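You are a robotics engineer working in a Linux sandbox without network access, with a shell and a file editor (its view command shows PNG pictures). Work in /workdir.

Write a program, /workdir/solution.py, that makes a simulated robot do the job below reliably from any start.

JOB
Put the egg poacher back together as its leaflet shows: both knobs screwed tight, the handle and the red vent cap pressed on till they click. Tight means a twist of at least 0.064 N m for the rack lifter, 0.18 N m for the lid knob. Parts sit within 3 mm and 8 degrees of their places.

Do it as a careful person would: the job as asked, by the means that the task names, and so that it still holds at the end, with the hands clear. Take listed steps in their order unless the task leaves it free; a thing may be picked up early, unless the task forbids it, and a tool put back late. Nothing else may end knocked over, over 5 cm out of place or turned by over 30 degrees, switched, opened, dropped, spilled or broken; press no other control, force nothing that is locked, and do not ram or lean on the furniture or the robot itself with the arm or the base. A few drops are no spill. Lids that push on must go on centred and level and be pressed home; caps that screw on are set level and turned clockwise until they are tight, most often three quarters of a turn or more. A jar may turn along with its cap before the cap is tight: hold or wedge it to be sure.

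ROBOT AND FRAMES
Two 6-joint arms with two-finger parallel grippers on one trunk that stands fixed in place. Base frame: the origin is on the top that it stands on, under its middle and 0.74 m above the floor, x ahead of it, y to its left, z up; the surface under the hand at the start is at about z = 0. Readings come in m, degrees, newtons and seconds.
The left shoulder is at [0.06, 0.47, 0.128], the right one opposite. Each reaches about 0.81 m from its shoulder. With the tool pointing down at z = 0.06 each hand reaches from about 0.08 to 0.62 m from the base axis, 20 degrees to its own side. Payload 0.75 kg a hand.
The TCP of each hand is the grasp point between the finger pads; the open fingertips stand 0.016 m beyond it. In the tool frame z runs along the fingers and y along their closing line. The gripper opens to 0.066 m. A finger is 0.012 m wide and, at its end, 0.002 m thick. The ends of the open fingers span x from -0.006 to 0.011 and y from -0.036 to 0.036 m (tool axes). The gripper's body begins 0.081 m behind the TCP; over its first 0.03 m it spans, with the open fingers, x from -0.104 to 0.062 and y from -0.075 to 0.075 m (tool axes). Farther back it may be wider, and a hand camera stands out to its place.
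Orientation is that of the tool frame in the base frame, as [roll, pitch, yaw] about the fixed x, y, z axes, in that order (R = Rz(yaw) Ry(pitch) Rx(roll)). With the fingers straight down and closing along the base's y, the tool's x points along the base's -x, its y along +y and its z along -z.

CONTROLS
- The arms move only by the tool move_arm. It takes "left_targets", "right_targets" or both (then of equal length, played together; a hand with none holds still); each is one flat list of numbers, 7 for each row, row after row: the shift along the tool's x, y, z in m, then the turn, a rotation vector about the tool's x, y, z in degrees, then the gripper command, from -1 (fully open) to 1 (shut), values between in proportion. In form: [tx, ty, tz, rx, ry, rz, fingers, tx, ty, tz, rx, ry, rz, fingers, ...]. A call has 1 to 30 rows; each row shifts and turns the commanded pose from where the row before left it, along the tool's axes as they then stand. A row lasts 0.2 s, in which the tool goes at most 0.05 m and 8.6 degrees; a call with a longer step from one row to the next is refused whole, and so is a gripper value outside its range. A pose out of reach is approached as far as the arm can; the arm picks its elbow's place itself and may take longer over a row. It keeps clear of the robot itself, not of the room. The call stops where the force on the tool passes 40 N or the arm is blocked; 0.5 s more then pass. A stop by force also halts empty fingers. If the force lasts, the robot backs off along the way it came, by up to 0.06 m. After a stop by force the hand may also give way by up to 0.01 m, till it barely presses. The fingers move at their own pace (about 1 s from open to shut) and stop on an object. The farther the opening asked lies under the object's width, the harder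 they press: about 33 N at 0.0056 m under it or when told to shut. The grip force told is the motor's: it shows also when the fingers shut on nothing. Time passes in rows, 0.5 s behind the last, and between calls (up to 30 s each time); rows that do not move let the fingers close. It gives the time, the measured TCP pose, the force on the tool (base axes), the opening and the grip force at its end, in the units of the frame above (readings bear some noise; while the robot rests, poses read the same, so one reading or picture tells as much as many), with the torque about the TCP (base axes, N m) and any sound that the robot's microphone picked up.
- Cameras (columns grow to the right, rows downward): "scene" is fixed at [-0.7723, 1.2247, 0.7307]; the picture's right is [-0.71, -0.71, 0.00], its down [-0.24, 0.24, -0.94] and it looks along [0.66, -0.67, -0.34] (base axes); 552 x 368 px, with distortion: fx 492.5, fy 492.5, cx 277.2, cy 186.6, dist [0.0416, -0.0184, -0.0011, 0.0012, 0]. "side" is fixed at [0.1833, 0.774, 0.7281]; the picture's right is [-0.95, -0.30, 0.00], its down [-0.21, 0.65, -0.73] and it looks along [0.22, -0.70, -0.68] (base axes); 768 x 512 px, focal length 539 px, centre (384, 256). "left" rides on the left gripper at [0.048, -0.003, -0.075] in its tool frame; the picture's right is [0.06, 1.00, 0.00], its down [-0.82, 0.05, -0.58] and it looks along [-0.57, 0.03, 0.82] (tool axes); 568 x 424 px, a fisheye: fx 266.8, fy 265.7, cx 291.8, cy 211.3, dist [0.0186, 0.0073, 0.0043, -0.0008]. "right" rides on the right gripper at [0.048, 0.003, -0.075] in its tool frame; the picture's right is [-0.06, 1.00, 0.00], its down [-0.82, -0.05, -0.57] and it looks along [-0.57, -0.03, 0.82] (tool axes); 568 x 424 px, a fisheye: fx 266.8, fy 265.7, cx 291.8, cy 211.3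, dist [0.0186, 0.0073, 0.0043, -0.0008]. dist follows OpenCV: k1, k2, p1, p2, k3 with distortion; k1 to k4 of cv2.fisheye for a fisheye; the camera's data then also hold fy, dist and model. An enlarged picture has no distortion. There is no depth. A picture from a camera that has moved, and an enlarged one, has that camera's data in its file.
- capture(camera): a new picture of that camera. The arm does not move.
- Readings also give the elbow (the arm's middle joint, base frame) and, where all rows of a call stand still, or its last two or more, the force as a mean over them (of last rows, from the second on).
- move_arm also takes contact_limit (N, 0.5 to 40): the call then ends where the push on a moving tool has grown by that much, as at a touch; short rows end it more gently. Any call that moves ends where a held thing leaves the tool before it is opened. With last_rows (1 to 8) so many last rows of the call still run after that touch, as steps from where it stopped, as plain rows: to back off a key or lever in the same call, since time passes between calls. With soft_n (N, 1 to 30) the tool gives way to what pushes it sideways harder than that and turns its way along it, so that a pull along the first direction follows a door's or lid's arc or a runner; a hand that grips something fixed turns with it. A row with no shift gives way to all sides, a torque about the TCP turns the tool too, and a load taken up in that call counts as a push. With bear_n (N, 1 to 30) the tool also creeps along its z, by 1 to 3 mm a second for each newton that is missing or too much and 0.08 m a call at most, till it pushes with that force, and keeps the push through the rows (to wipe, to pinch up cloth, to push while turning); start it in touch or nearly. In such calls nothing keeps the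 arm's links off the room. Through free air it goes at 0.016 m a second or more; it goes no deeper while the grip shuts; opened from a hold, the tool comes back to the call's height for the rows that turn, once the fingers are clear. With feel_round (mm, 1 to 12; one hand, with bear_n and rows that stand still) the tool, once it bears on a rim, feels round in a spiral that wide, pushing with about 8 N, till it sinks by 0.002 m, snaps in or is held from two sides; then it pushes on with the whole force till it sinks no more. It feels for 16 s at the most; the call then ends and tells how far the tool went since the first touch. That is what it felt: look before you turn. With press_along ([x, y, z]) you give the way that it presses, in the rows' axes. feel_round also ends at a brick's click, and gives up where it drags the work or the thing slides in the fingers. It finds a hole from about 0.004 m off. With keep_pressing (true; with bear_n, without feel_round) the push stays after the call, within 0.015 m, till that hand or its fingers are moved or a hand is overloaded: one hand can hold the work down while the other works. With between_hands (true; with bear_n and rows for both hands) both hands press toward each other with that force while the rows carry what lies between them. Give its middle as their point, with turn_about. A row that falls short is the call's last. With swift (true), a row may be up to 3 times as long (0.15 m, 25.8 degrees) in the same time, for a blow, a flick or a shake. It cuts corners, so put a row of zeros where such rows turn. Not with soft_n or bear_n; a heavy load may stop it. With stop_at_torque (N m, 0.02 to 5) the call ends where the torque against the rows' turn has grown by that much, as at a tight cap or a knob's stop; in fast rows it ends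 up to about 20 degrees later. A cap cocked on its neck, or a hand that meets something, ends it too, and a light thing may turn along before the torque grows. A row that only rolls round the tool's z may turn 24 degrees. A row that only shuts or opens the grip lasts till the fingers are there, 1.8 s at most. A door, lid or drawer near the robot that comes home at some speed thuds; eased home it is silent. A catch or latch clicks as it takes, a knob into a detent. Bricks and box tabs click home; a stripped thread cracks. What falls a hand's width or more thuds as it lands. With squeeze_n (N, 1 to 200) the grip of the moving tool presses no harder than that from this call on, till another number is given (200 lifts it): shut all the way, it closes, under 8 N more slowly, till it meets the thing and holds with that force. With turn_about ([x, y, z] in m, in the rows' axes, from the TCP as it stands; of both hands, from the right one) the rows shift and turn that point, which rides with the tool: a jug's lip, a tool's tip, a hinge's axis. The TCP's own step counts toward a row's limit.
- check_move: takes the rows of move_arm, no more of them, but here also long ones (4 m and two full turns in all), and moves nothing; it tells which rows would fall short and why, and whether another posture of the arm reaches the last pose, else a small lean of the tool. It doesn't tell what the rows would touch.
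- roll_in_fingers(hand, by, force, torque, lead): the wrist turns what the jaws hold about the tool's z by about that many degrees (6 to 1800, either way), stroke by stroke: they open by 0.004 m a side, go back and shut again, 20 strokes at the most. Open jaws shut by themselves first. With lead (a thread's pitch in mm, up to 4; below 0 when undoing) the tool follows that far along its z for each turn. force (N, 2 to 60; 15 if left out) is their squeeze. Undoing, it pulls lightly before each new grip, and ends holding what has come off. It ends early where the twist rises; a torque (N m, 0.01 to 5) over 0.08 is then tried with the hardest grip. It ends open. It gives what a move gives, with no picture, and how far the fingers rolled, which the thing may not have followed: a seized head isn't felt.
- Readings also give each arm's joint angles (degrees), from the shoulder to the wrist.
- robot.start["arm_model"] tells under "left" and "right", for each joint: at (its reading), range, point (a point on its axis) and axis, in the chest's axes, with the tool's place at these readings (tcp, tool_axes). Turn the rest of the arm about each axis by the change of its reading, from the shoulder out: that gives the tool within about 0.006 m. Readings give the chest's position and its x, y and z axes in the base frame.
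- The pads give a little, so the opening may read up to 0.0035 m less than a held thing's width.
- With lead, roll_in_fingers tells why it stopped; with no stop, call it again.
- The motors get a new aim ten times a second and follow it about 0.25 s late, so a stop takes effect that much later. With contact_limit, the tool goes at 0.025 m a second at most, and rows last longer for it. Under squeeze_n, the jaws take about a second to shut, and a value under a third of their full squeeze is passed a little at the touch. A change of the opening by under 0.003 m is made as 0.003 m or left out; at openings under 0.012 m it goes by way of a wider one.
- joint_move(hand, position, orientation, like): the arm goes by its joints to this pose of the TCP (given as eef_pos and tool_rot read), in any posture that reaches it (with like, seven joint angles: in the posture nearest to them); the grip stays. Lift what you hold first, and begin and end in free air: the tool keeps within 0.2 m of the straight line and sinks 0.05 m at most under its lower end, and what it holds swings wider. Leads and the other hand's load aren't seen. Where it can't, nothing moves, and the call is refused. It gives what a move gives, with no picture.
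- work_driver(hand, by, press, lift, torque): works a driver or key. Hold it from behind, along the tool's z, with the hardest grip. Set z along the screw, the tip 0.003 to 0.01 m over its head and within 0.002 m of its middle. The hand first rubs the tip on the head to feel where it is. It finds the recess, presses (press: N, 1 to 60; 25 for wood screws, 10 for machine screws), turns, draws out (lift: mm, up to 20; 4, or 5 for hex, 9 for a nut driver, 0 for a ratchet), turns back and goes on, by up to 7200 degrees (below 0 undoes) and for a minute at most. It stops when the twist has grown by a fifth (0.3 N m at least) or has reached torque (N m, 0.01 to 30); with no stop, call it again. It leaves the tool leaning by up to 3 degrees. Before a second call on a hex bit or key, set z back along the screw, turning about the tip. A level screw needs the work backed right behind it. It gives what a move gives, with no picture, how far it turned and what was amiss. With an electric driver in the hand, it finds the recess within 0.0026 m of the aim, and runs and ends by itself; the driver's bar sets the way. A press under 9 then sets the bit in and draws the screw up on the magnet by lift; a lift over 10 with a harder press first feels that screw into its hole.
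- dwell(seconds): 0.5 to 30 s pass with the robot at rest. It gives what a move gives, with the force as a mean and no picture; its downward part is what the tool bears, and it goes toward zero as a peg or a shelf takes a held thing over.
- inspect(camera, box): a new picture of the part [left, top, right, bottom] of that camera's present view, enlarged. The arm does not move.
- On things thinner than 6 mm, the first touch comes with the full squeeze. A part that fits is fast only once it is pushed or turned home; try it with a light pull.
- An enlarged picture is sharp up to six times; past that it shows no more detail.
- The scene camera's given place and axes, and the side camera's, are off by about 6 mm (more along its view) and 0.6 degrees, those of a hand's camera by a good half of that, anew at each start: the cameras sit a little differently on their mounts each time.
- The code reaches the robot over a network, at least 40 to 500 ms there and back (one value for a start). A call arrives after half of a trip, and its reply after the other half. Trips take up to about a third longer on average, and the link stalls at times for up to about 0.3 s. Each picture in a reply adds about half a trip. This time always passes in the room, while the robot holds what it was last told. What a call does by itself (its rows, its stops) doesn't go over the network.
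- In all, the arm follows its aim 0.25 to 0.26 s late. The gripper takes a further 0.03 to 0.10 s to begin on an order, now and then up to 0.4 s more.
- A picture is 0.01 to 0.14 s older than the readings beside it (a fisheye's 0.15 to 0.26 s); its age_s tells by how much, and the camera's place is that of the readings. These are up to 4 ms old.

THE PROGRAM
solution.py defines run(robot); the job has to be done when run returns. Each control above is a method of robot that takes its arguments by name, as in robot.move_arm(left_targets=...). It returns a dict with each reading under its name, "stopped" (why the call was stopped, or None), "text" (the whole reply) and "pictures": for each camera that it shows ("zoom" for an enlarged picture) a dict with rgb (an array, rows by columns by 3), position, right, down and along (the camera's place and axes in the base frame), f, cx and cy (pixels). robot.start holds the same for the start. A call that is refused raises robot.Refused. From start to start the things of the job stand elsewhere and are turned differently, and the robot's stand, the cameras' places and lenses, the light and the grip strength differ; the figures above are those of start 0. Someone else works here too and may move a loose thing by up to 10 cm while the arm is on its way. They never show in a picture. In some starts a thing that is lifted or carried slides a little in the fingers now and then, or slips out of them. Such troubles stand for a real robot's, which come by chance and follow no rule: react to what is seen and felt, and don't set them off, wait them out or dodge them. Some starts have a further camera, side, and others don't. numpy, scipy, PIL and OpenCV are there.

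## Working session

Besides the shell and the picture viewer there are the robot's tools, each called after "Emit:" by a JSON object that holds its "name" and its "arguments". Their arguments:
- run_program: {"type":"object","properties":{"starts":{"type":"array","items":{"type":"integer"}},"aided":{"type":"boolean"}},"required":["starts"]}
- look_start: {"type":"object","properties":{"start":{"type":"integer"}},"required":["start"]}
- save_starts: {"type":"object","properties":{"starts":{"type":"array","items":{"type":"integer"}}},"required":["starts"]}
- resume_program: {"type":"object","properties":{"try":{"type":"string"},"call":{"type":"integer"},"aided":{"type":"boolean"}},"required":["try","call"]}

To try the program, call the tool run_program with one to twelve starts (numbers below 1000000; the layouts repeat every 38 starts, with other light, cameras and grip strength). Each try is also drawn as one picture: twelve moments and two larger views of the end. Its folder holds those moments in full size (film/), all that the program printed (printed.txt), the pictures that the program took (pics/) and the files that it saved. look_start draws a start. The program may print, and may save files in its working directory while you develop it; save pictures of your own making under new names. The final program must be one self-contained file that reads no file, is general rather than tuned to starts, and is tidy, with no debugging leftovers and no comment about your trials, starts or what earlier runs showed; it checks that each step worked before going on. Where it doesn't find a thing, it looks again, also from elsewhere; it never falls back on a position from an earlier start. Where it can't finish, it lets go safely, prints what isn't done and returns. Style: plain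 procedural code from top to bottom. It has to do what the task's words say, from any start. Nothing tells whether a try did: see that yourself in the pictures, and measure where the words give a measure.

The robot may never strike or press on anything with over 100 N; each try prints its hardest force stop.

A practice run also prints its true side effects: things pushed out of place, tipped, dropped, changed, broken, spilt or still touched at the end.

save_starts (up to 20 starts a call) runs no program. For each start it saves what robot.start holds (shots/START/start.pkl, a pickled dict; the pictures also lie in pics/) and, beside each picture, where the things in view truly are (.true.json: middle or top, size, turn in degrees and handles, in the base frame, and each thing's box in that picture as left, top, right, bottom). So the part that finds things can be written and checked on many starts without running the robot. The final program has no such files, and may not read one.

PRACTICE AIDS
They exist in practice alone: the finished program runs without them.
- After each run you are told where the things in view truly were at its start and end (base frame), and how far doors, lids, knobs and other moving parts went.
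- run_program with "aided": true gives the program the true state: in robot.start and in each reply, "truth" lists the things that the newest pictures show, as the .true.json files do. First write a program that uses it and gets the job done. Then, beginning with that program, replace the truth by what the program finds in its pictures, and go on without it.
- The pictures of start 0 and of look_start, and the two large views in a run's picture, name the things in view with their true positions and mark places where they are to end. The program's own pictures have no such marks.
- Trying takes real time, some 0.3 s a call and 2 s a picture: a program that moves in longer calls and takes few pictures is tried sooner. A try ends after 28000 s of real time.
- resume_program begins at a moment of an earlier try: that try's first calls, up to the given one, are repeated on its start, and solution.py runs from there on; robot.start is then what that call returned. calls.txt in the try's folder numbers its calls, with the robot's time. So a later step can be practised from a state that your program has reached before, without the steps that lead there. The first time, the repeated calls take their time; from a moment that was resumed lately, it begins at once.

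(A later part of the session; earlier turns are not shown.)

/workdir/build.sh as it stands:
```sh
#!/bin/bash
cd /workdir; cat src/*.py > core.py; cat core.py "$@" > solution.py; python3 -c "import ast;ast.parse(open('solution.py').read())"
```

```bash
cd /workdir; cat devlog.py dev.py show.sh py
```

```text
# ---- development only
import pickle, time, sys, os, traceback
np.set_printoptions(suppress=True,linewidth=220,precision=1)
_log=open('log.txt','w')
def log(*a):
    print(f"[{state.reply['time']:.0f}]",*a,file=_log); _log.flush()
def P(pose): return f"{place_of(pose)/MM} tilt{tilt_onto(pose[:3,2]*np.sign(pose[2,2]))[:2]/DEG} yaw{yaw_of(pose if pose[2,2]>0 else pose@DOWN)/DEG:.1f}{'' if pose[2,2]>0 else 'v'}"
def H(hand):
    r=state.reply; return f"{P(tool(hand))} F{r[hand+'_wrist_force']} T{r[hand+'_torque']} w{r[hand+'_width']} {r.get('stopped') or ''}"
def slim(v):
    d=dict(vars(v)); [d.pop(k,0) for k in ('image','free','heights')]; d['rgb']=cv2.imencode('.png',v.rgb)[1]; return d
_n=[0]
def overlay(view,items):
    im=view.rgb.copy()
    for c in cv2.findContours(view.free.astype(np.uint8),cv2.RETR_LIST,cv2.CHAIN_APPROX_NONE)[0]: cv2.polylines(im,[c],True,(0,120,255),1)
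    for shape,T in items:
        uv=to_pixels(view,apply(T,outline(shape,T)[0]))
        for u,v in uv[is_free(view,uv)]: cv2.circle(im,(int(u*16),int(v*16)),10,(255,0,255),-1,cv2.LINE_AA,4)
    return im
def snap(name,view,thing=None):
    items=[(s,inverse(view.camera)@o.pose) for s,o in layers_of(thing)] if thing else []
    _n[0]+=1; cv2.imwrite(f'{_n[0]:03d}_{name}.jpg',overlay(view,items)[...,::-1]); return _n[0]
def frozen(): return pickle.loads(pickle.dumps({k:v for k,v in vars(state).items() if k not in('robot','reply','arm')}))
def keep(name,thing,views,before,**more):
    pickle.dump(dict(state=before,index=next((i for i,t in enumerate(state.things) if t is thing),None),views=[slim(v) for v in views],arm={h:(a.offsets,a.mount,a.read_mount) for h,a in state.arm.items()},truth=_last.get('truth'),**more),open(f'{_n[0]:03d}_{name}.pkl','wb'))
_last={}
def wrap_fn(name):
    def deco(f):
        g=globals()[name]; globals()[name]=lambda *a,**k: f(g,*a,**k)
    return deco
@wrap_fn('refit')
def _(g,thing,views,**k):
    old=thing.pose; b=frozen(); s=g(thing,views,**k); n=snap('fit_'+thing.kind,views[0],thing); keep('fit_'+thing.kind,thing,views,b,k=k)
    log(f'#{n} refit',thing.kind,f'{s:.2f}',(place_of(thing.pose)-place_of(old))/MM,'->',P(thing.pose)); return s
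@wrap_fn('work_out_pose')
def _(g,thing,views):
    old=thing.pose; b=frozen(); t=time.time(); _last['yaw']=None; s=g(thing,views)
    for v in views: n=snap('exam_'+thing.kind,v,thing)
    keep('exam_'+thing.kind,thing,views,b)
    log(f'#{n} exam',thing.kind,f'{s:.2f}','key',_last['yaw'],(place_of(thing.pose)-place_of(old))/MM,'->',P(thing.pose),f'{time.time()-t:.0f}s'); return s
@wrap_fn('find_yaw')
def _(g,*a): s=g(*a); _last['yaw']=round(float(s),2); return s
@wrap_fn('find_all')
def _(g,views):
    keep('survey',None,views,frozen()); g(views)
    for t in state.things: log('found',t.kind,P(t.pose))
@wrap_fn('calibrate_joints')
def _(g,*a):
    r=g(*a); log('calibration',round(r[0],2),{h:(r[1][h][0]/DEG).round(1).tolist() for h in HANDS},P(r[2])); return r
@wrap_fn('ranked_candidates')
def _(g,kind,views,without=None):
    r=g(kind,views,without)
    if without:
        for v in views[:3]: n=snap('seek_'+kind,v)
        keep('seek_'+kind,without,views,frozen()); log(f'#{n} SEEK',kind,[(round(float(s),2),(place_of(p)/MM).round().tolist()) for s,p in r])
    return r
@wrap_fn('look_at')
def _(g,*a): _last['v']=g(*a); return _last['v']
@wrap_fn('fit')
def _(g,*a): r=g(*a); _last['share']=r[1]; return r
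@wrap_fn('refit_held')
def _(g,hand):
    old=state.in_hand; thing=state.load; p=apply(inverse(old),state.grasp.on_tool); b=frozen()
    try: g(hand)
    finally:
        n=snap('held_'+thing.kind,_last['v'],thing); keep('held_'+thing.kind,thing,[_last['v']],b)
        log(f'#{n} held',thing.kind,f"{_last['share']:.2f}",(apply(state.in_hand,p)-apply(old,p))/MM,rotation_vector(state.in_hand@inverse(old))/DEG,'w',opening(hand))
@wrap_fn('pick')
def _(g,thing,way):
    log('PICK',thing.kind,way.hand,f'cost {way.cost:.1f} w{way.grasp.width}',P(way.start@way.grasp.pose),'=>',P(way.goal@way.grasp.pose)); g(thing,way)
@wrap_fn('sink_to')
def _(g,hand,goal,**k):
    n=state.robot.n; r=g(hand,goal,**k); log('  sink',r,state.robot.n-n,'calls, lacks',correction(hand,goal)[0]/MM,'F',state.reply[hand+'_wrist_force']); return r
@wrap_fn('stroke')
def _(g,thing,*a):
    z=tool('right')[:3,3]/MM; r=g(thing,*a); log('  stroke',r,'from',z,round(wrist_roll('right')/DEG),H('right')); return r
@wrap_fn('free_the_hand')
def _(g):
    log('TROUBLE',sys.exc_info()[1],H(state.working)); snap('trouble',look(state.working)); g()
@wrap_fn('drag_pan')
def _(g,goal): log('DRAG',(place_of(goal)-place_of(the('pan').pose))/MM); g(goal)
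@wrap_fn('make_way')
def _(g,thing,shared): log('MAKE WAY',thing.kind,shared); g(thing,shared)
class Counted:
    def __init__(s,r,n=0): s.r=r; s.n=n; s.start=r.start; s.Refused=r.Refused
    def __getattr__(s,k):
        def f(**a):
            out=getattr(s.r,k)(**a); s.n+=1
            if k in('capture','inspect'): _last['truth']=out.get('truth')
            else:
                extra=[l for l in out.get('text','').split('\n') if l and not l.startswith(('left_','right_','chest','time','right joints','left joints'))]
                if extra: print('   call',s.n,{x:y for x,y in a.items() if 'targets' not in x and x!='press_along'},'|',' / '.join(extra).replace('; the commanded pose is now the measured one',''),file=_log)
            return out
        return f
def checkpoint(name):
    state.reply=state.robot.move_arm(right_targets=[0,0,0,0,0,0,state.arm['right'].grip])
    d={k:v for k,v in vars(state).items() if k not in('robot','reply')}; d['n']=state.robot.n
    pickle.dump(d,open(f'cp_{name}.pkl','wb')); log('CHECKPOINT',name,'call',state.robot.n)
def restore(robot,f):
    d=pickle.load(open('/workdir/runs/'+f,'rb')); state.robot=Counted(robot,d.pop('n')); vars(state).update(d); state.reply=robot.start
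_run=run
_begin=begin
RESUME=None
def run(robot):
    global begin
    steps=list(STEPS)
    def wrapped(k,f):
        def step():
            t=time.time(); log('=== STEP',k,steps[k][0]); f(); checkpoint(k+1); log(f'    real {time.time()-t:.0f}s')
        return step
    STEPS[:]=[(n,wrapped(k,f)) for k,(n,f) in enumerate(steps)]
    if RESUME:
        STEPS[:]=STEPS[RESUME[1]:RESUME[2]]; begin=lambda r: restore(r,f'{RESUME[0]}/cp_{RESUME[1]}.pkl'); 
    else: begin=lambda r: _begin(Counted(r))
    try: _run(robot)
    except Exception: print(traceback.format_exc(),file=_log); _log.flush(); raise
import pickle, glob, json, sys, time
sys.path.insert(0,'/workdir')
from core import *
import core
np.set_printoptions(suppress=True,linewidth=200,precision=2)
def load(f): return pickle.load(open(f,'rb'))
def fake(s): begin(SimpleNamespace(start=load(f'/workdir/shots/{s}/start.pkl')))
def oldview(f,h):
    p=load(f); return locate_view(make_view(h,p,p['r'][h+'_width']))
def truths(s):
    th={}
    for f in sorted(glob.glob(f'/workdir/shots/{s}/pics/*.true.json')):
        for t in json.load(open(f))['things']: th[(t['name'],tuple(t['centre']))]=t
    return list(th.values())
def overlay(view,items,sc=1,mask=True,local=False):
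    im=cv2.resize(view.rgb,None,fx=sc,fy=sc,interpolation=cv2.INTER_CUBIC)
    if mask:
        for c in cv2.findContours(cv2.resize(view.free.astype(np.uint8),None,fx=sc,fy=sc),cv2.RETR_LIST,cv2.CHAIN_APPROX_NONE)[0]: cv2.polylines(im,[c],True,(0,120,255),1)
    for shape,pose in items:
        T=pose if local else inverse(view.camera)@pose
        uv=to_pixels(view,apply(T,outline(shape,T)[0]))
        for u,v in uv[is_free(view,uv)]: cv2.circle(im,(int(((u+.5)*sc-.5)*16),int(((v+.5)*sc-.5)*16)),12,(255,0,255),-1,cv2.LINE_AA,4)
    return im
def sheet(ims,out='/workdir/tmp/a.png',cols=3,w=None):
    w=w or ims[0].shape[1]; ims=[cv2.resize(i,(w,int(i.shape[0]*w/i.shape[1])),interpolation=cv2.INTER_AREA) for i in ims]; h=max(i.shape[0] for i in ims)
    W=np.zeros((h*((len(ims)+cols-1)//cols),w*cols,3),np.uint8)
    for k,i in enumerate(ims): W[k//cols*h:k//cols*h+i.shape[0],k%cols*w:k%cols*w+w]=i
    cv2.imwrite(out,W[...,::-1])
def unslim(d):
    v=SimpleNamespace(**{**d,'heights':None}); v.image=cv2.GaussianBlur(np.sqrt(v.rgb.astype(np.float32) + 8), (0, 0), 0.7); return v
def load_survey(d,verbose=False):
    S=load(d+'/survey.pkl'); begin(SimpleNamespace(start=S['start']))
    V=[unslim(v) for v in S['views']]; T=[unslim(v) for v in S['tips']]
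    sh=[calibrate_mount(h,[v for v in V[::2]+T if v.hand==h]) for h in HANDS]
    V=[locate_view(v) for v in V]
    share,arms,board=calibrate_joints(V,state.board)
    for h in HANDS: state.arm[h].offsets,state.arm[h].mount=arms[h]
    state.board=board
    if verbose:
        print(d,np.array(sh),round(share,2),place_of(board)/MM,round(yaw_of(board)/DEG,2))
        for h in HANDS: a=state.arm[h]; print('  ',h,a.offsets/DEG,(place_of(a.mount)-place_of(a.read_mount))/MM,rotation_vector(a.mount@inverse(a.read_mount))/DEG)
    return [locate_view(v) for v in V],[locate_view(v) for v in T],S['start'].get('truth')
def load_close(d):
    S=load(d+'/close.pkl'); begin(SimpleNamespace(start=S['start']))
    for h in HANDS: state.arm[h].offsets,state.arm[h].mount=S['arm'][h]
    state.board=S['board']
    return [locate_view(unslim(v)) for v in S['views']],{k:[locate_view(unslim(v)) for v in vs] for k,vs in S['close'].items()},S['start']['truth']
def truth_pose(tr,name,k=0):
    t=sorted([t for t in tr if t['name']==name],key=lambda t:t['centre'][1])[k]
    return shift(t['centre'][0],t['centre'][1],t['foot_top_z'][0])@spin(t['yaw']*DEG)
def truth_list(tr):
    b=[t for t in tr if t['name']=='poacher board'][0]
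    off=state.board@inverse(shift(b['centre'][0],b['centre'][1],0)@spin((b['yaw']+90)*DEG)); out=[]
    for t in tr:
        k=t['name'].split()[-1]
        if k in SHAPES: out.append((k,off@shift(t['centre'][0],t['centre'][1],t['foot_top_z'][0])@spin(t['yaw']*DEG+(np.pi/2 if k=='cup' else 0))@shift(-.016 if k=='pan' else 0),t['tilt']))
    return out
def surveys():
    for s in (0,2,9,14): yield s,load_survey(f'runs/011_start{s}')[0]
    for s in (20,27): yield s,load_close(f'runs/012_start{s}')[0]
#!/bin/bash
# show.sh run [glob] [cols] [w]
cd /workdir; python3 mont.py tmp/a.png ${3:-4} ${4:-400} 0 runs/$1/${2:-[0-9]*}.jpg
#!/bin/bash
cd /workdir; PYTHONPATH=$PYTHONPATH:/workdir exec python3 "$@"
```

```bash
cd /workdir; ./build.sh devlog.py
```

```text
(no output)
```

Emit:
{"name": "run_program", "arguments": {"starts": [27,0], "aided": true}}

```text
start 27: the program ran to its end; ended at 659 s after 423 calls; force stops 1, the hardest at 42 N; side effects: none; picture: runs/024_start27/film.png
truly, at the start (base frame, m): poacher pan middle [0.405, -0.001, 0.041], turned -90.0 degrees; poacher rack middle [0.275, -0.25, 0.022], turned -90.0 degrees; poaching cup middle [0.138, 0.323, 0.022], turned 127.0 degrees; poaching cup middle [0.235, 0.213, 0.034], turned -125.0 degrees; poaching cup middle [0.121, 0.102, 0.022], turned 36.0 degrees; poaching cup middle [0.235, 0.009, 0.034], turned -100.0 degrees; poacher lid middle [0.41, 0.25, 0.032], turned -90.0 degrees; finger guard middle [0.205, -0.08, 0.016], turned -90.0 degrees; rack lifter middle [0.265, -0.11, 0.024], turned -90.0 degrees; lid knob middle [0.486, -0.207, 0.027], turned -49.0 degrees; vent cap middle [0.439, 0.383, 0.02], turned 109.0 degrees; poacher handle middle [0.422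, -0.23, 0.021], turned -98.0 degrees; poacher board middle [0.35, 0.015, 0.006], turned -90.0 degrees; grease filter leaflet middle [0.644, -0.205, 0.133], turned -90.0 degrees; egg poacher leaflet middle [0.644, 0.235, 0.133], turned -90.0 degrees
truly, at the end (base frame, m): poacher pan middle [0.38, -0.039, 0.041], turned -91.0 degrees; poacher rack middle [0.382, -0.024, 0.05], turned -91.0 degrees; poaching cup middle [0.138, 0.323, 0.022], turned 127.0 degrees; poaching cup middle [0.235, 0.213, 0.034], turned -125.0 degrees; poaching cup middle [0.121, 0.102, 0.022], turned 36.0 degrees; poaching cup middle [0.235, 0.009, 0.034], turned -100.0 degrees; poacher lid middle [0.41, 0.25, 0.032], turned -90.0 degrees; finger guard middle [0.205, -0.08, 0.016], turned -90.0 degrees; rack lifter middle [0.265, -0.11, 0.024], turned -90.0 degrees; lid knob middle [0.481, -0.271, 0.027], turned 161.0 degrees; vent cap middle [0.439, 0.383, 0.02], turned 109.0 degrees; poacher handle middle [0.422, -0.23, 0.021], turned -98.0 degrees; egg poacher leaflet middle [0.644, 0.235, 0.133], turned -90.0 degrees; grease filter leaflet middle [0.644, -0.205, 0.133], turned -90.0 degrees; poacher board middle [0.35, 0.015, 0.006], turned -90.0 degrees
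fitting the handle: the knob is no longer where it was
fitting the handle: the knob is no longer where it was
fitting the handle: the knob is no longer where it was
fitting the handle: the knob is no longer where it was
fitting the handle: the knob is no longer where it was
Stopped: fitting the handle could not be done. Not done: the handle, the cups, the rack lifter, the lid, the vent cap, the finger guard, the lid knob.

start 0: the program crashed; ended at 594 s after 486 calls; force stops 1, the hardest at 40 N; side effects: po handle is still touched; picture: runs/024_start0/film.png
truly, at the start (base frame, m): poacher pan middle [0.405, -0.031, 0.041], turned -89.0 degrees; poacher rack middle [0.278, -0.282, 0.022], turned -89.0 degrees; poaching cup middle [0.252, 0.402, 0.034], turned -97.0 degrees; poaching cup middle [0.231, 0.238, 0.034], turned -145.0 degrees; poaching cup middle [0.234, 0.079, 0.034], turned -64.0 degrees; poaching cup middle [0.235, -0.023, 0.034], turned -99.0 degrees; poacher lid middle [0.407, 0.22, 0.032], turned -89.0 degrees; finger guard middle [0.086, 0.125, 0.004], turned -68.0 degrees; rack lifter middle [0.178, -0.159, 0.024], turned -138.0 degrees; lid knob middle [0.432, -0.211, 0.027], turned -14.0 degrees; vent cap middle [0.363, 0.37, 0.02], turned 9.0 degrees; poacher handle middle [0.489, -0.248, 0.021], turned -85.0 degrees; poacher board middle [0.35, -0.016, 0.006], turned -89.0 degrees; egg poacher leaflet middle [0.644, 0.235, 0.133], turned -90.0 degrees; grease filter leaflet middle [0.644, -0.205, 0.133], turned -90.0 degrees
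truly, at the end (base frame, m): poacher pan middle [0.377, -0.029, 0.041], turned -88.0 degrees; poacher rack middle [0.374, -0.013, 0.05], turned -87.0 degrees; poaching cup middle [0.252, 0.402, 0.034], turned -97.0 degrees; poaching cup middle [0.231, 0.239, 0.034], turned -145.0 degrees; poaching cup middle [0.234, 0.079, 0.034], turned -64.0 degrees; poaching cup middle [0.235, -0.023, 0.034], turned -99.0 degrees; poacher lid middle [0.407, 0.22, 0.032], turned -89.0 degrees; finger guard middle [0.086, 0.125, 0.004], turned -68.0 degrees; rack lifter middle [0.201, -0.167, 0.024], turned -155.0 degrees; lid knob middle [0.43, -0.212, 0.027], turned -14.0 degrees; vent cap middle [0.364, 0.37, 0.02], turned 9.0 degrees; poacher handle middle [0.383, -0.194, 0.046], turned -87.0 degrees; poacher board middle [0.35, -0.016, 0.006], turned -89.0 degrees; grease filter leaflet middle [0.644, -0.205, 0.133], turned -90.0 degrees; egg poacher leaflet middle [0.644, 0.235, 0.133], turned -90.0 degrees
bringing the pan into reach: the pan is no longer where it was
fitting the handle: the handle did not go onto the pan
Traceback (most recent call last):
  File "solution.py", line 1773, in run
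    try: _run(robot)
         ~~~~^^^^^^^
  File "solution.py", line 1649, in run
    step()
    ~~~~^^
  File "solution.py", line 1767, in step
    t=time.time(); log('=== STEP',k,steps[k][0]); f(); checkpoint(k+1); log(f'    real {time.time()-t:.0f}s')
                                                  ~^^
  File "solution.py", line 1630, in install_handle
    install("handle")
    ~~~~~~~^^^^^^^^^^
  File "solution.py", line 1443, in install
    persist(f"fitting the {kind}", fit_part, thing or the(kind), seats)
    ~~~~~~~^^^^^^^^^^^^^^^^^^^^^^^^^^^^^^^^^^^^^^^^^^^^^^^^^^^^^^^^^^^^
  File "solution.py", line 1430, in persist
    if attempt(*arguments):
       ~~~~~~~^^^^^^^^^^^^
  File "solution.py", line 1415, in fit_part
    press_home(way.hand)
    ~~~~~~~~~~^^^^^^^^^^
  File "solution.py", line 1387, in press_home
    send(hand, [np.eye(4)] * 10, bear_n=force, press_along=[float(x) for x in -tool(hand)[2, :3]])
    ~~~~^^^^^^^^^^^^^^^^^^^^^^^^^^^^^^^^^^^^^^^^^^^^^^^^^^^^^^^^^^^^^^^^^^^^^^^^^^^^^^^^^^^^^^^^^^
  File "solution.py", line 166, in send
    return play(hand, [(step, state.arm[hand].grip) for step in steps], **options)
  File "solution.py", line 154, in play
    state.reply = state.robot.move_arm(**{hand + "_targets": flat}, **options)
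                  ~~~~~~~~~~~~~~~~~~~~^^^^^^^^^^^^^^^^^^^^^^^^^^^^^^^^^^^^^^^^
  File "solution.py", line 1746, in f
    out=getattr(s.r,k)(**a); s.n+=1
Refused: 32 is not a number from 1 to 30
```

```bash
cd /workdir; cat runs/024_start27/log.txt | cut -c1-220
```

```text
[0] === STEP 0 finding the parts
[61] calibration 0.83 {'right': [0.6, -0.5, 0.5, -0.6, 1.1, 1.2], 'left': [-0.8, 0.2, -0.1, 1.7, 2.3, 0.6]} [342.4  15.6   0. ] tilt[0. 0.] yaw0.2
[61] found pan [397.5  15.7  10.6] tilt[-0.2 -0.5] yaw-89.8
[61] found rack [ 268.  -249.6   11.7] tilt[-0.5 -0.1] yaw0.3
[61] found lid [401.6 251.8  11.4] tilt[0.2 0. ] yaw0.1
[61] found cup [113.1 102.5  -0.7] tilt[ 0.1 -0.1] yaw126.2
[61] found cup [226.9   8.9   9.3] tilt[-0.3 -0.1] yaw-9.8
[61] found cup [226.6 213.8  10.7] tilt[-0.5 -0.2] yaw-33.9
[61] found cup [130.3 322.8   1.2] tilt[-0.1 -0. ] yaw-142.8
[61] found cap [430.3 384.3  10.8] tilt[-0.  0.] yaw0.9
[61] found handle [ 523.8 -330.5   -3. ] tilt[0. 0.] yaw91.0
[61] found guard [197.  -80.6  11. ] tilt[ 0.1 -0.2] yaw-0.4
[61] found lifter [ 257.3 -109.3   11.4] tilt[-0.1  0. ] yaw-0.8
[61] found knob [ 478.5 -206.6   12.1] tilt[ 0. -0.] yaw1.1
[78] CHECKPOINT 1 call 32
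[78]     real 41s
[78] === STEP 1 the rack
[86] #2 exam pan 0.77 key 0.75 [-0.6 -0.1  2.6] -> [396.9  15.6  13.3] tilt[-0.  -0.2] yaw-89.8 0s
[96] #4 exam rack 0.67 key 0.85 [-0.1 -0.1  1. ] -> [ 267.8 -249.7   12.7] tilt[-0.  -0.1] yaw90.2 0s
[96] PICK rack right cost 3.1 w0.006 [ 267.5 -250.    38.7] tilt[ 14.2 -14.2] yaw45.2v => [396.3  15.3  67.3] tilt[ 14.2 -14.3] yaw45.2v
[102] #5 refit rack 0.84 [ 0.7  0.2 -1.2] -> [ 268.5 -249.5   11.5] tilt[0.1 0. ] yaw90.4
   call 63 {} | stops so far: 1, the hardest at 42 N / stopped in row 2 (right hand): the force on the tool passed its limit at 42 N (the readings are from after the stop)
[125]   sink False 15 calls, lacks [-1.6 -1.2 -2.5] F [-2.8, -3.3, 4.5]
   call 64 {} | stops so far: 1, the hardest at 42 N
   call 65 {} | stops so far: 1, the hardest at 42 N
   call 66 {} | stops so far: 1, the hardest at 42 N
   call 67 {} | stops so far: 1, the hardest at 42 N
   call 68 {} | stops so far: 1, the hardest at 42 N
[131] #6 held rack 0.68 [-1.7 -0.  -0.9] [ 0.3 -1.1  0.3] w 0.0048
   call 70 {} | stops so far: 1, the hardest at 42 N
   call 71 {} | stops so far: 1, the hardest at 42 N
   call 72 {} | stops so far: 1, the hardest at 42 N
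[137] #7 held rack 0.76 [ 0. -0.  0.] [-0.1  0.3  0. ] w 0.0048
   call 74 {} | stops so far: 1, the hardest at 42 N
   call 75 {} | stops so far: 1, the hardest at 42 N
   call 76 {} | stops so far: 1, the hardest at 42 N
[140]   sink True 0 calls, lacks [ 0.5  0.  -1.2] F [12.1, 17.7, 0.2]
   call 77 {} | stops so far: 1, the hardest at 42 N
   call 78 {} | stops so far: 1, the hardest at 42 N
   call 79 {} | stops so far: 1, the hardest at 42 N
   call 80 {} | stops so far: 1, the hardest at 42 N
   call 81 {} | stops so far: 1, the hardest at 42 N
   call 82 {} | stops so far: 1, the hardest at 42 N
   call 83 {} | stops so far: 1, the hardest at 42 N
   call 84 {} | stops so far: 1, the hardest at 42 N
   call 85 {} | stops so far: 1, the hardest at 42 N
[152]   sink True 9 calls, lacks [-0.2  0.2 -0.9] F [-1.0, 2.0, 7.8]
   call 86 {} | stops so far: 1, the hardest at 42 N
   call 87 {} | stops so far: 1, the hardest at 42 N
   call 88 {} | stops so far: 1, the hardest at 42 N
   call 89 {} | stops so far: 1, the hardest at 42 N
   call 90 {} | stops so far: 1, the hardest at 42 N
[160] #8 refit rack 0.75 [ 1.4  0.2 -0.1] -> [398.2  15.8  41.2] tilt[-0.  -0.2] yaw90.0
   call 92 {} | stops so far: 1, the hardest at 42 N
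[161] CHECKPOINT 2 call 92
[161]     real 39s
[161] === STEP 2 the handle
   call 93 {} | stops so far: 1, the hardest at 42 N
   call 94 {} | stops so far: 1, the hardest at 42 N
   call 95 {} | stops so far: 1, the hardest at 42 N
   call 97 {} | stops so far: 1, the hardest at 42 N
   call 98 {} | stops so far: 1, the hardest at 42 N
[170] #10 exam pan 0.79 key 0.78 [-0.3  0.3 -0.4] -> [396.5  15.9  12.9] tilt[-0.  -0.1] yaw-89.8 0s
[170] DRAG [-24.5 -35.4   0. ]
   call 100 {} | stops so far: 1, the hardest at 42 N
   call 101 {} | stops so far: 1, the hardest at 42 N
[174] #11 refit pan 0.67 [-0.   0.3 -0.2] -> [396.5  16.1  12.6] tilt[-0.  -0.1] yaw-89.9
   call 103 {} | stops so far: 1, the hardest at 42 N
   call 104 {} | stops so far: 1, the hardest at 42 N
   call 105 {} | stops so far: 1, the hardest at 42 N
   call 106 {} | stops so far: 1, the hardest at 42 N
   call 107 {} | stops so far: 1, the hardest at 42 N
   call 108 {} | stops so far: 1, the hardest at 42 N
   call 109 {} | stops so far: 1, the hardest at 42 N
   call 110 {} | stops so far: 1, the hardest at 42 N
[185]   sink True 7 calls, lacks [ 0.5 -0.1 -1. ] F [0.7, 0.8, 3.8]
   call 111 {} | stops so far: 1, the hardest at 42 N
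   call 112 {} | stops so far: 1, the hardest at 42 N
   call 113 {} | stops so far: 1, the hardest at 42 N
   call 114 {} | stops so far: 1, the hardest at 42 N
   call 115 {} | stops so far: 1, the hardest at 42 N
   call 116 {} | stops so far: 1, the hardest at 42 N
   call 117 {} | stops so far: 1, the hardest at 42 N
   call 118 {} | stops so far: 1, the hardest at 42 N
   call 119 {} | stops so far: 1, the hardest at 42 N
   call 120 {} | stops so far: 1, the hardest at 42 N
   call 121 {} | stops so far: 1, the hardest at 42 N
   call 123 {} | stops so far: 1, the hardest at 42 N
   call 124 {} | stops so far: 1, the hardest at 42 N
[208] #13 exam pan 0.79 key 0.64 [-0.5 -2.8  0.3] -> [371.7 -23.   12.9] tilt[-0. -0.] yaw-90.6 0s
   call 126 {} | stops so far: 1, the hardest at 42 N
   call 127 {} | stops so far: 1, the hardest at 42 N
   call 128 {} | stops so far: 1, the hardest at 42 N
   call 130 {} | stops so far: 1, the hardest at 42 N
   call 131 {} | stops so far: 1, the hardest at 42 N
[220] #15 exam handle 0.78 key 0.33 [15.  -1.3 -1.2] -> [ 538.8 -331.8   -4.2] tilt[  0.6 -70.9] yaw90.7 0s
[220] MAKE WAY handle True
   call 133 {} | stops so far: 1, the hardest at 42 N
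   call 134 {} | stops so far: 1, the hardest at 42 N
   call 135 {} | stops so far: 1, the hardest at 42 N
   call 137 {} | stops so far: 1, the hardest at 42 N
[230] #17 exam knob 0.77 key None [0.2 1.6 0.7] -> [ 478.6 -204.9   12.8] tilt[-0.  0.] yaw0.7 0s
[230] PICK knob right cost 0.3 w0.037 [ 479.5 -201.6   43.8] tilt[-0.  0.] yaw75.7v => [ 473.5 -210.    43. ] tilt[0. 0.] yaw0.0v
   call 139 {} | stops so far: 1, the hardest at 42 N
   call 140 {} | stops so far: 1, the hardest at 42 N
   call 141 {} | stops so far: 1, the hardest at 42 N
   call 142 {} | stops so far: 1, the hardest at 42 N
   call 143 {} | stops so far: 1, the hardest at 42 N
[240] #18 refit knob 0.47 [ 0.7 -0.  -0.4] -> [ 479.4 -205.    12.4] tilt[-0. -0.] yaw75.9
[240] TROUBLE the knob is no longer where it was [ 480.  -201.6   94.5] tilt[ 0.2 -0.9] yaw76.0v F[7.9, 3.9, 4.7] T[-0.15, 0.35, 0.04] w0.0655 
   call 146 {} | stops so far: 1, the hardest at 42 N
   call 147 {} | stops so far: 1, the hardest at 42 N
   call 148 {} | stops so far: 1, the hardest at 42 N
   call 149 {} | stops so far: 1, the hardest at 42 N
   call 150 {} | stops so far: 1, the hardest at 42 N
   call 152 {} | stops so far: 1, the hardest at 42 N
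   call 153 {} | stops so far: 1, the hardest at 42 N
[254] #21 exam handle 0.81 key 0.18 [-8.8 -2.9 -5.6] -> [ 530.  -334.7   -9.8] tilt[ 0.1 -0. ] yaw91.2 0s
[254] MAKE WAY handle True
   call 155 {} | stops so far: 1, the hardest at 42 N
   call 156 {} | stops so far: 1, the hardest at 42 N
   call 157 {} | stops so far: 1, the hardest at 42 N
   call 159 {} | stops so far: 1, the hardest at 42 N
   call 160 {} | stops so far: 1, the hardest at 42 N
[265] #23 exam knob 0.78 key None [-1.1  0.1  0.7] -> [ 478.3 -204.8   13. ] tilt[-0.  0.] yaw76.1 0s
[265] PICK knob right cost 0.3 w0.037 [ 479.1 -201.4   44. ] tilt[-0.  0.] yaw76.1v => [ 473.5 -210.    43. ] tilt[0. 0.] yaw0.0v
   call 162 {} | stops so far: 1, the hardest at 42 N
   call 163 {} | stops so far: 1, the hardest at 42 N
   call 164 {} | stops so far: 1, the hardest at 42 N
   call 165 {} | stops so far: 1, the hardest at 42 N
   call 166 {} | stops so far: 1, the hardest at 42 N
[275] #24 refit knob 0.49 [ 1.2 -0.1 -0.5] -> [ 479.5 -204.9   12.5] tilt[-0. -0.] yaw76.4
[275] TROUBLE the knob is no longer where it was [ 480.  -202.5   95. ] tilt[ 0.2 -0.5] yaw76.2v F[7.6, 4.3, 3.6] T[-0.11, 0.08, 0.04] w0.0655 
   call 169 {} | stops so far: 1, the hardest at 42 N
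   call 170 {} | stops so far: 1, the hardest at 42 N
   call 171 {} | stops so far: 1, the hardest at 42 N
   call 172 {} | stops so far: 1, the hardest at 42 N
   call 173 {} | stops so far: 1, the hardest at 42 N
   call 174 {} | stops so far: 1, the hardest at 42 N
   call 176 {} | stops so far: 1, the hardest at 42 N
[289] #27 exam handle 0.82 key 0.21 [ 0.2  1.  -0. ] -> [ 530.2 -333.6   -9.8] tilt[0.1 0. ] yaw-90.1 0s
[289] MAKE WAY handle True
   call 178 {} | stops so far: 1, the hardest at 42 N
   call 179 {} | stops so far: 1, the hardest at 42 N
   call 180 {} | stops so far: 1, the hardest at 42 N
   call 182 {} | stops so far: 1, the hardest at 42 N
   call 183 {} | stops so far: 1, the hardest at 42 N
[301] #29 exam knob 0.84 key None [-0.9 -0.2  0.3] -> [ 478.6 -205.2   12.8] tilt[ 0. -0.] yaw75.6 0s
[301] PICK knob right cost 0.3 w0.037 [ 479.5 -201.8   43.8] tilt[ 0. -0.] yaw75.6v => [ 473.5 -210.    43. ] tilt[0. 0.] yaw0.0v
   call 185 {} | stops so far: 1, the hardest at 42 N
   call 186 {} | stops so far: 1, the hardest at 42 N
   call 187 {} | stops so far: 1, the hardest at 42 N
   call 188 {} | stops so far: 1, the hardest at 42 N
[309] #30 refit knob 0.50 [ 0.9  0.2 -0.4] -> [ 479.5 -204.9   12.4] tilt[-0. -0.] yaw75.6
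   call 190 {} | stops so far: 1, the hardest at 42 N
   call 191 {} | stops so far: 1, the hardest at 42 N
   call 192 {} | stops so far: 1, the hardest at 42 N
   call 193 {} | stops so far: 1, the hardest at 42 N
   call 194 {} | stops so far: 1, the hardest at 42 N
   call 195 {} | stops so far: 1, the hardest at 42 N
   call 196 {} | stops so far: 1, the hardest at 42 N
   call 197 {} | stops so far: 1, the hardest at 42 N
[320]   sink True 7 calls, lacks [ 0.9 -0.4  0.5] F [-9.9, -5.3, 0.4]
   call 198 {} | stops so far: 1, the hardest at 42 N
   call 199 {} | stops so far: 1, the hardest at 42 N
   call 200 {} | stops so far: 1, the hardest at 42 N
[324] #31 held knob 0.53 [-0.1 -0.6  0.5] [ 0.1  0.6 -0.2] w 0.0363
   call 202 {} | stops so far: 1, the hardest at 42 N
[328] #32 held knob 0.55 [-0.   0.   0.1] [-0.1  0.6 -0.2] w 0.0363
   call 204 {} | stops so far: 1, the hardest at 42 N
   call 205 {} | stops so far: 1, the hardest at 42 N
   call 206 {} | stops so far: 1, the hardest at 42 N
   call 207 {} | stops so far: 1, the hardest at 42 N
   call 208 {} | stops so far: 1, the hardest at 42 N
   call 209 {} | stops so far: 1, the hardest at 42 N
   call 210 {} | stops so far: 1, the hardest at 42 N
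[337]   sink True 7 calls, lacks [-0.1 -0.5  0.1] F [-13.3, -8.6, 0.3]
   call 211 {} | stops so far: 1, the hardest at 42 N
   call 212 {} | stops so far: 1, the hardest at 42 N
   call 213 {} | stops so far: 1, the hardest at 42 N
   call 214 {} | stops so far: 1, the hardest at 42 N
   call 215 {} | stops so far: 1, the hardest at 42 N
   call 216 {} | stops so far: 1, the hardest at 42 N
   call 218 {} | stops so far: 1, the hardest at 42 N
   call 219 {} | stops so far: 1, the hardest at 42 N
[352] #34 exam handle 0.82 key 0.18 [ 0.1 -1.9 -0.6] -> [ 530.3 -335.5  -10.4] tilt[0.1 0. ] yaw-88.9 0s
[352] MAKE WAY handle True
   call 221 {} | stops so far: 1, the hardest at 42 N
   call 222 {} | stops so far: 1, the hardest at 42 N
   call 224 {} | stops so far: 1, the hardest at 42 N
   call 225 {} | stops so far: 1, the hardest at 42 N
[363] #36 exam knob 0.00 key None [0. 0. 0.] -> [ 470.3 -209.3   11.9] tilt[ 0.3 -0.3] yaw-0.1 0s
   call 227 {} | stops so far: 1, the hardest at 42 N
   call 229 {} | stops so far: 1, the hardest at 42 N
   call 231 {} | stops so far: 1, the hardest at 42 N
[377] #39 SEEK knob [(1.4, [485.0, -270.0, 12.0]), (1.06, [238.0, -38.0, 12.0]), (0.89, [103.0, -363.0, 0.0])]
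   call 233 {} | stops so far: 1, the hardest at 42 N
   call 234 {} | stops so far: 1, the hardest at 42 N
   call 236 {} | stops so far: 1, the hardest at 42 N
   call 237 {} | stops so far: 1, the hardest at 42 N
[387] #41 exam knob 0.82 key None [-0.7  0.4  0.3] -> [ 484.2 -269.8   12.8] tilt[-0.  0.] yaw-0.3 0s
[387] PICK knob right cost 0.3 w0.037 [ 485.1 -266.5   43.8] tilt[-0.  0.] yaw74.7v => [ 473.5 -270.    43. ] tilt[0. 0.] yaw0.0v
   call 239 {} | stops so far: 1, the hardest at 42 N
   call 240 {} | stops so far: 1, the hardest at 42 N
   call 241 {} | stops so far: 1, the hardest at 42 N
[394] #42 refit knob 0.54 [ 0.6  0.  -0.6] -> [ 484.8 -269.8   12.1] tilt[0. 0.] yaw75.1
   call 243 {} | stops so far: 1, the hardest at 42 N
   call 244 {} | stops so far: 1, the hardest at 42 N
   call 245 {} | stops so far: 1, the hardest at 42 N
   call 246 {} | stops so far: 1, the hardest at 42 N
   call 247 {} | stops so far: 1, the hardest at 42 N
   call 248 {} | stops so far: 1, the hardest at 42 N
   call 249 {} | stops so far: 1, the hardest at 42 N
[404]   sink True 6 calls, lacks [ 0.6  1.  -1. ] F [3.7, 1.8, 4.8]
   call 250 {} | stops so far: 1, the hardest at 42 N
   call 251 {} | stops so far: 1, the hardest at 42 N
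   call 252 {} | stops so far: 1, the hardest at 42 N
   call 253 {} | stops so far: 1, the hardest at 42 N
   call 254 {} | stops so far: 1, the hardest at 42 N
[411] #43 held knob 0.44 [ 0.6 -0.2 -0.4] [-0.1 -0.6 -0.2] w 0.0363
   call 256 {} | stops so far: 1, the hardest at 42 N
[414] #44 held knob 0.45 [0.3 0.  0.2] [ 0.1 -0.3  0.2] w 0.0363
   call 258 {} | stops so far: 1, the hardest at 42 N
   call 259 {} | stops so far: 1, the hardest at 42 N
   call 260 {} | stops so far: 1, the hardest at 42 N
   call 261 {} | stops so far: 1, the hardest at 42 N
   call 262 {} | stops so far: 1, the hardest at 42 N
   call 263 {} | stops so far: 1, the hardest at 42 N
[422]   sink True 6 calls, lacks [ 0.1 -0.1 -0.6] F [-3.2, -1.9, 2.2]
   call 264 {} | stops so far: 1, the hardest at 42 N
   call 265 {} | stops so far: 1, the hardest at 42 N
   call 266 {} | stops so far: 1, the hardest at 42 N
   call 267 {} | stops so far: 1, the hardest at 42 N
   call 268 {} | stops so far: 1, the hardest at 42 N
   call 269 {} | stops so far: 1, the hardest at 42 N
   call 270 {} | stops so far: 1, the hardest at 42 N
   call 271 {} | stops so far: 1, the hardest at 42 N
   call 273 {} | stops so far: 1, the hardest at 42 N
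   call 274 {} | stops so far: 1, the hardest at 42 N
[439] #46 exam handle 0.79 key 0.0 [-8.7  1.3 10.2] -> [ 521.6 -334.2   -0.2] tilt[-0.2 87.2] yaw-90.1 0s
[439] MAKE WAY handle True
   call 276 {} | stops so far: 1, the hardest at 42 N
   call 277 {} | stops so far: 1, the hardest at 42 N
   call 279 {} | stops so far: 1, the hardest at 42 N
   call 280 {} | stops so far: 1, the hardest at 42 N
[450] #48 exam knob 0.83 key None [-0.2  0.   0.4] -> [ 469.9 -269.8   12.8] tilt[-0.  0.] yaw-0.4 0s
[450] PICK knob right cost 0.2 w0.037 [ 473.4 -269.8   43.8] tilt[-0.  0.] yaw-0.4v => [ 473.5 -270.    43. ] tilt[0. 0.] yaw0.0v
   call 282 {} | stops so far: 1, the hardest at 42 N
   call 283 {} | stops so far: 1, the hardest at 42 N
   call 284 {} | stops so far: 1, the hardest at 42 N
[455] #49 refit knob 0.53 [ 0.4  0.  -0.4] -> [ 470.3 -269.8   12.5] tilt[-0. -0.] yaw-0.2
   call 286 {} | stops so far: 1, the hardest at 42 N
   call 287 {} | stops so far: 1, the hardest at 42 N
   call 288 {} | stops so far: 1, the hardest at 42 N
   call 289 {} | stops so far: 1, the hardest at 42 N
   call 290 {} | stops so far: 1, the hardest at 42 N
   call 291 {} | stops so far: 1, the hardest at 42 N
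[464]   sink True 5 calls, lacks [ 1.3  1.4 -0.4] F [-3.5, -2.0, 1.1]
   call 292 {} | stops so far: 1, the hardest at 42 N
   call 293 {} | stops so far: 1, the hardest at 42 N
   call 294 {} | stops so far: 1, the hardest at 42 N
   call 295 {} | stops so far: 1, the hardest at 42 N
   call 296 {} | stops so far: 1, the hardest at 42 N
[470] #50 held knob 0.45 [ 0.4 -0.4  0.4] [-0.1  0.2  0.2] w 0.0366
[470] #51 held knob 0.46 [0. 0. 0.] [-0.2 -0.2  0.2] w 0.0366
   call 299 {} | stops so far: 1, the hardest at 42 N
   call 300 {} | stops so far: 1, the hardest at 42 N
   call 301 {} | stops so far: 1, the hardest at 42 N
   call 302 {} | stops so far: 1, the hardest at 42 N
   call 303 {} | stops so far: 1, the hardest at 42 N
   call 304 {} | stops so far: 1, the hardest at 42 N
[479]   sink True 6 calls, lacks [0.9 0.8 0.1] F [-5.7, -3.6, 3.0]
   call 305 {} | stops so far: 1, the hardest at 42 N
   call 306 {} | stops so far: 1, the hardest at 42 N
   call 307 {} | stops so far: 1, the hardest at 42 N
   call 308 {} | stops so far: 1, the hardest at 42 N
   call 309 {} | stops so far: 1, the hardest at 42 N
   call 310 {} | stops so far: 1, the hardest at 42 N
   call 311 {} | stops so far: 1, the hardest at 42 N
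   call 312 {} | stops so far: 1, the hardest at 42 N
   call 314 {} | stops so far: 1, the hardest at 42 N
[494] #53 exam handle 0.81 key 0.16 [  9.1  -2.9 -11. ] -> [ 530.7 -337.1  -11.1] tilt[0.1 0. ] yaw90.7 0s
[494] MAKE WAY handle True
   call 316 {} | stops so far: 1, the hardest at 42 N
   call 317 {} | stops so far: 1, the hardest at 42 N
   call 319 {} | stops so far: 1, the hardest at 42 N
[503] #55 exam knob 0.75 key None [-0.   0.1  0.7] -> [ 469.4 -270.4   12.6] tilt[-0.  0.] yaw0.4 0s
[503] PICK knob right cost 0.1 w0.037 [ 472.9 -270.4   43.6] tilt[-0.  0.] yaw0.4v => [ 473.5 -270.    43. ] tilt[0. 0.] yaw0.0v
   call 321 {} | stops so far: 1, the hardest at 42 N
   call 322 {} | stops so far: 1, the hardest at 42 N
   call 323 {} | stops so far: 1, the hardest at 42 N
   call 324 {} | stops so far: 1, the hardest at 42 N
[510] #56 refit knob 0.53 [ 0.2  0.  -0.6] -> [ 469.5 -270.4   12. ] tilt[0. 0.] yaw0.7
   call 326 {} | stops so far: 1, the hardest at 42 N
   call 327 {} | stops so far: 1, the hardest at 42 N
   call 328 {} | stops so far: 1, the hardest at 42 N
   call 329 {} | stops so far: 1, the hardest at 42 N
   call 330 {} | stops so far: 1, the hardest at 42 N
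   call 331 {} | stops so far: 1, the hardest at 42 N
   call 332 {} | stops so far: 1, the hardest at 42 N
[519]   sink True 6 calls, lacks [ 0.3 -1.  -0.7] F [3.0, 0.6, 5.0]
   call 333 {} | stops so far: 1, the hardest at 42 N
   call 334 {} | stops so far: 1, the hardest at 42 N
   call 335 {} | stops so far: 1, the hardest at 42 N
   call 336 {} | stops so far: 1, the hardest at 42 N
   call 337 {} | stops so far: 1, the hardest at 42 N
[526] #57 held knob 0.39 [ 0.3 -0.5 -0.2] [-0.   0.2  0.1] w 0.0363
[526] #58 held knob 0.40 [ 0.1  0.  -0.1] [-0.1 -0.2  0.2] w 0.0363
   call 340 {} | stops so far: 1, the hardest at 42 N
   call 341 {} | stops so far: 1, the hardest at 42 N
[529]   sink False 2 calls, lacks [ -4.1  -2.4 -27.5] F [2.5, 0.3, 4.4]
   call 342 {} | stops so far: 1, the hardest at 42 N
   call 343 {} | stops so far: 1, the hardest at 42 N
   call 344 {} | stops so far: 1, the hardest at 42 N
   call 345 {} | stops so far: 1, the hardest at 42 N
   call 346 {} | stops so far: 1, the hardest at 42 N
   call 347 {} | stops so far: 1, the hardest at 42 N
   call 348 {} | stops so far: 1, the hardest at 42 N
   call 349 {} | stops so far: 1, the hardest at 42 N
   call 350 {} | stops so far: 1, the hardest at 42 N
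   call 352 {} | stops so far: 1, the hardest at 42 N
[545] #60 exam handle 0.82 key 0.18 [-0.3 -0.9  0.7] -> [ 530.4 -338.   -10.4] tilt[0.1 0. ] yaw-90.1 0s
[545] MAKE WAY handle True
   call 354 {} | stops so far: 1, the hardest at 42 N
   call 355 {} | stops so far: 1, the hardest at 42 N
   call 357 {} | stops so far: 1, the hardest at 42 N
   call 358 {} | stops so far: 1, the hardest at 42 N
[556] #62 exam knob 0.23 key None [0. 0. 0.] -> [ 474.  -267.7   38.6] tilt[ 0.9 -1.5] yaw0.3 0s
   call 360 {} | stops so far: 1, the hardest at 42 N
   call 361 {} | stops so far: 1, the hardest at 42 N
   call 363 {} | stops so far: 1, the hardest at 42 N
   call 365 {} | stops so far: 1, the hardest at 42 N
[572] #65 SEEK knob [(1.52, [474.0, -269.0, 12.0]), (1.11, [148.0, -529.0, -0.0]), (1.01, [231.0, -40.0, 12.0])]
   call 367 {} | stops so far: 1, the hardest at 42 N
   call 368 {} | stops so far: 1, the hardest at 42 N
   call 369 {} | stops so far: 1, the hardest at 42 N
   call 371 {} | stops so far: 1, the hardest at 42 N
[582] #67 exam knob 0.79 key None [-0.2 -0.3  0.6] -> [ 474.1 -269.6   12.7] tilt[-0.  0.] yaw-2.1 0s
[582] PICK knob right cost 0.2 w0.037 [ 477.6 -269.7   43.7] tilt[-0.  0.] yaw-2.1v => [ 473.5 -270.    43. ] tilt[0. 0.] yaw0.0v
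   call 373 {} | stops so far: 1, the hardest at 42 N
   call 374 {} | stops so far: 1, the hardest at 42 N
   call 375 {} | stops so far: 1, the hardest at 42 N
[588] #68 refit knob 0.47 [-0.2 -0.1 -0.4] -> [ 473.9 -269.8   12.3] tilt[-0.  0.] yaw-2.0
[588] TROUBLE the knob is no longer where it was [ 479.6 -268.9   92.2] tilt[ 0.3 -0.4] yaw-2.3v F[3.3, 2.2, 4.6] T[-0.22, 0.33, -0.01] w0.0659 
   call 378 {} | stops so far: 1, the hardest at 42 N
   call 379 {} | stops so far: 1, the hardest at 42 N
   call 380 {} | stops so far: 1, the hardest at 42 N
   call 381 {} | stops so far: 1, the hardest at 42 N
   call 382 {} | stops so far: 1, the hardest at 42 N
   call 384 {} | stops so far: 1, the hardest at 42 N
   call 385 {} | stops so far: 1, the hardest at 42 N
[603] #71 exam handle 0.83 key 0.1 [-0.4 -2.2  0.9] -> [ 529.9 -340.2   -9.5] tilt[0. 0.] yaw89.6 0s
[603] MAKE WAY handle True
   call 387 {} | stops so far: 1, the hardest at 42 N
   call 388 {} | stops so far: 1, the hardest at 42 N
   call 390 {} | stops so far: 1, the hardest at 42 N
[613] #73 exam knob 0.73 key None [-0.4  0.3  0.5] -> [ 473.5 -269.4   12.8] tilt[-0.  0.] yaw-2.1 0s
[613] PICK knob right cost 0.2 w0.037 [ 477.  -269.6   43.8] tilt[-0.  0.] yaw-2.1v => [ 473.5 -270.    43. ] tilt[0. 0.] yaw0.0v
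   call 392 {} | stops so far: 1, the hardest at 42 N
   call 393 {} | stops so far: 1, the hardest at 42 N
   call 394 {} | stops so far: 1, the hardest at 42 N
[618] #74 refit knob 0.47 [ 0.6 -0.1 -0.3] -> [ 474.  -269.6   12.5] tilt[-0.  0.] yaw-2.2
[618] TROUBLE the knob is no longer where it was [ 477.  -269.6   89.3] tilt[0.2 0. ] yaw-2.1v F[2.6, 2.7, 4.3] T[-0.13, 0.29, -0.03] w0.0659 
   call 397 {} | stops so far: 1, the hardest at 42 N
   call 398 {} | stops so far: 1, the hardest at 42 N
   call 399 {} | stops so far: 1, the hardest at 42 N
   call 400 {} | stops so far: 1, the hardest at 42 N
   call 401 {} | stops so far: 1, the hardest at 42 N
   call 402 {} | stops so far: 1, the hardest at 42 N
   call 403 {} | stops so far: 1, the hardest at 42 N
   call 405 {} | stops so far: 1, the hardest at 42 N
[632] #77 exam handle 0.82 key 0.17 [ 0.5  3.4 -1.7] -> [ 530.5 -336.8  -11.3] tilt[0.1 0. ] yaw91.3 0s
[632] MAKE WAY handle True
   call 407 {} | stops so far: 1, the hardest at 42 N
   call 408 {} | stops so far: 1, the hardest at 42 N
   call 410 {} | stops so far: 1, the hardest at 42 N
   call 411 {} | stops so far: 1, the hardest at 42 N
[642] #79 exam knob 0.79 key None [-0.2 -0.1  0.4] -> [ 473.8 -269.7   12.8] tilt[-0.  0.] yaw-1.1 0s
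[642] PICK knob right cost 0.2 w0.037 [ 477.3 -269.7   43.8] tilt[-0.  0.] yaw-1.1v => [ 473.5 -270.    43. ] tilt[0. 0.] yaw0.0v
   call 413 {} | stops so far: 1, the hardest at 42 N
   call 414 {} | stops so far: 1, the hardest at 42 N
   call 415 {} | stops so far: 1, the hardest at 42 N
[648] #80 refit knob 0.45 [ 0.1  0.1 -0. ] -> [ 474.  -269.6   12.8] tilt[0. 0.] yaw-1.1
[648] TROUBLE the knob is no longer where it was [ 477.3 -268.7   94.2] tilt[ 0.1 -0.5] yaw-0.5v F[3.0, 0.6, 4.9] T[-0.08, 0.27, -0.04] w0.0659 
   call 418 {} | stops so far: 1, the hardest at 42 N
   call 419 {} | stops so far: 1, the hardest at 42 N
   call 420 {} | stops so far: 1, the hardest at 42 N
   call 421 {} | stops so far: 1, the hardest at 42 N
   call 422 {} | stops so far: 1, the hardest at 42 N
   call 423 {} | stops so far: 1, the hardest at 42 N
```

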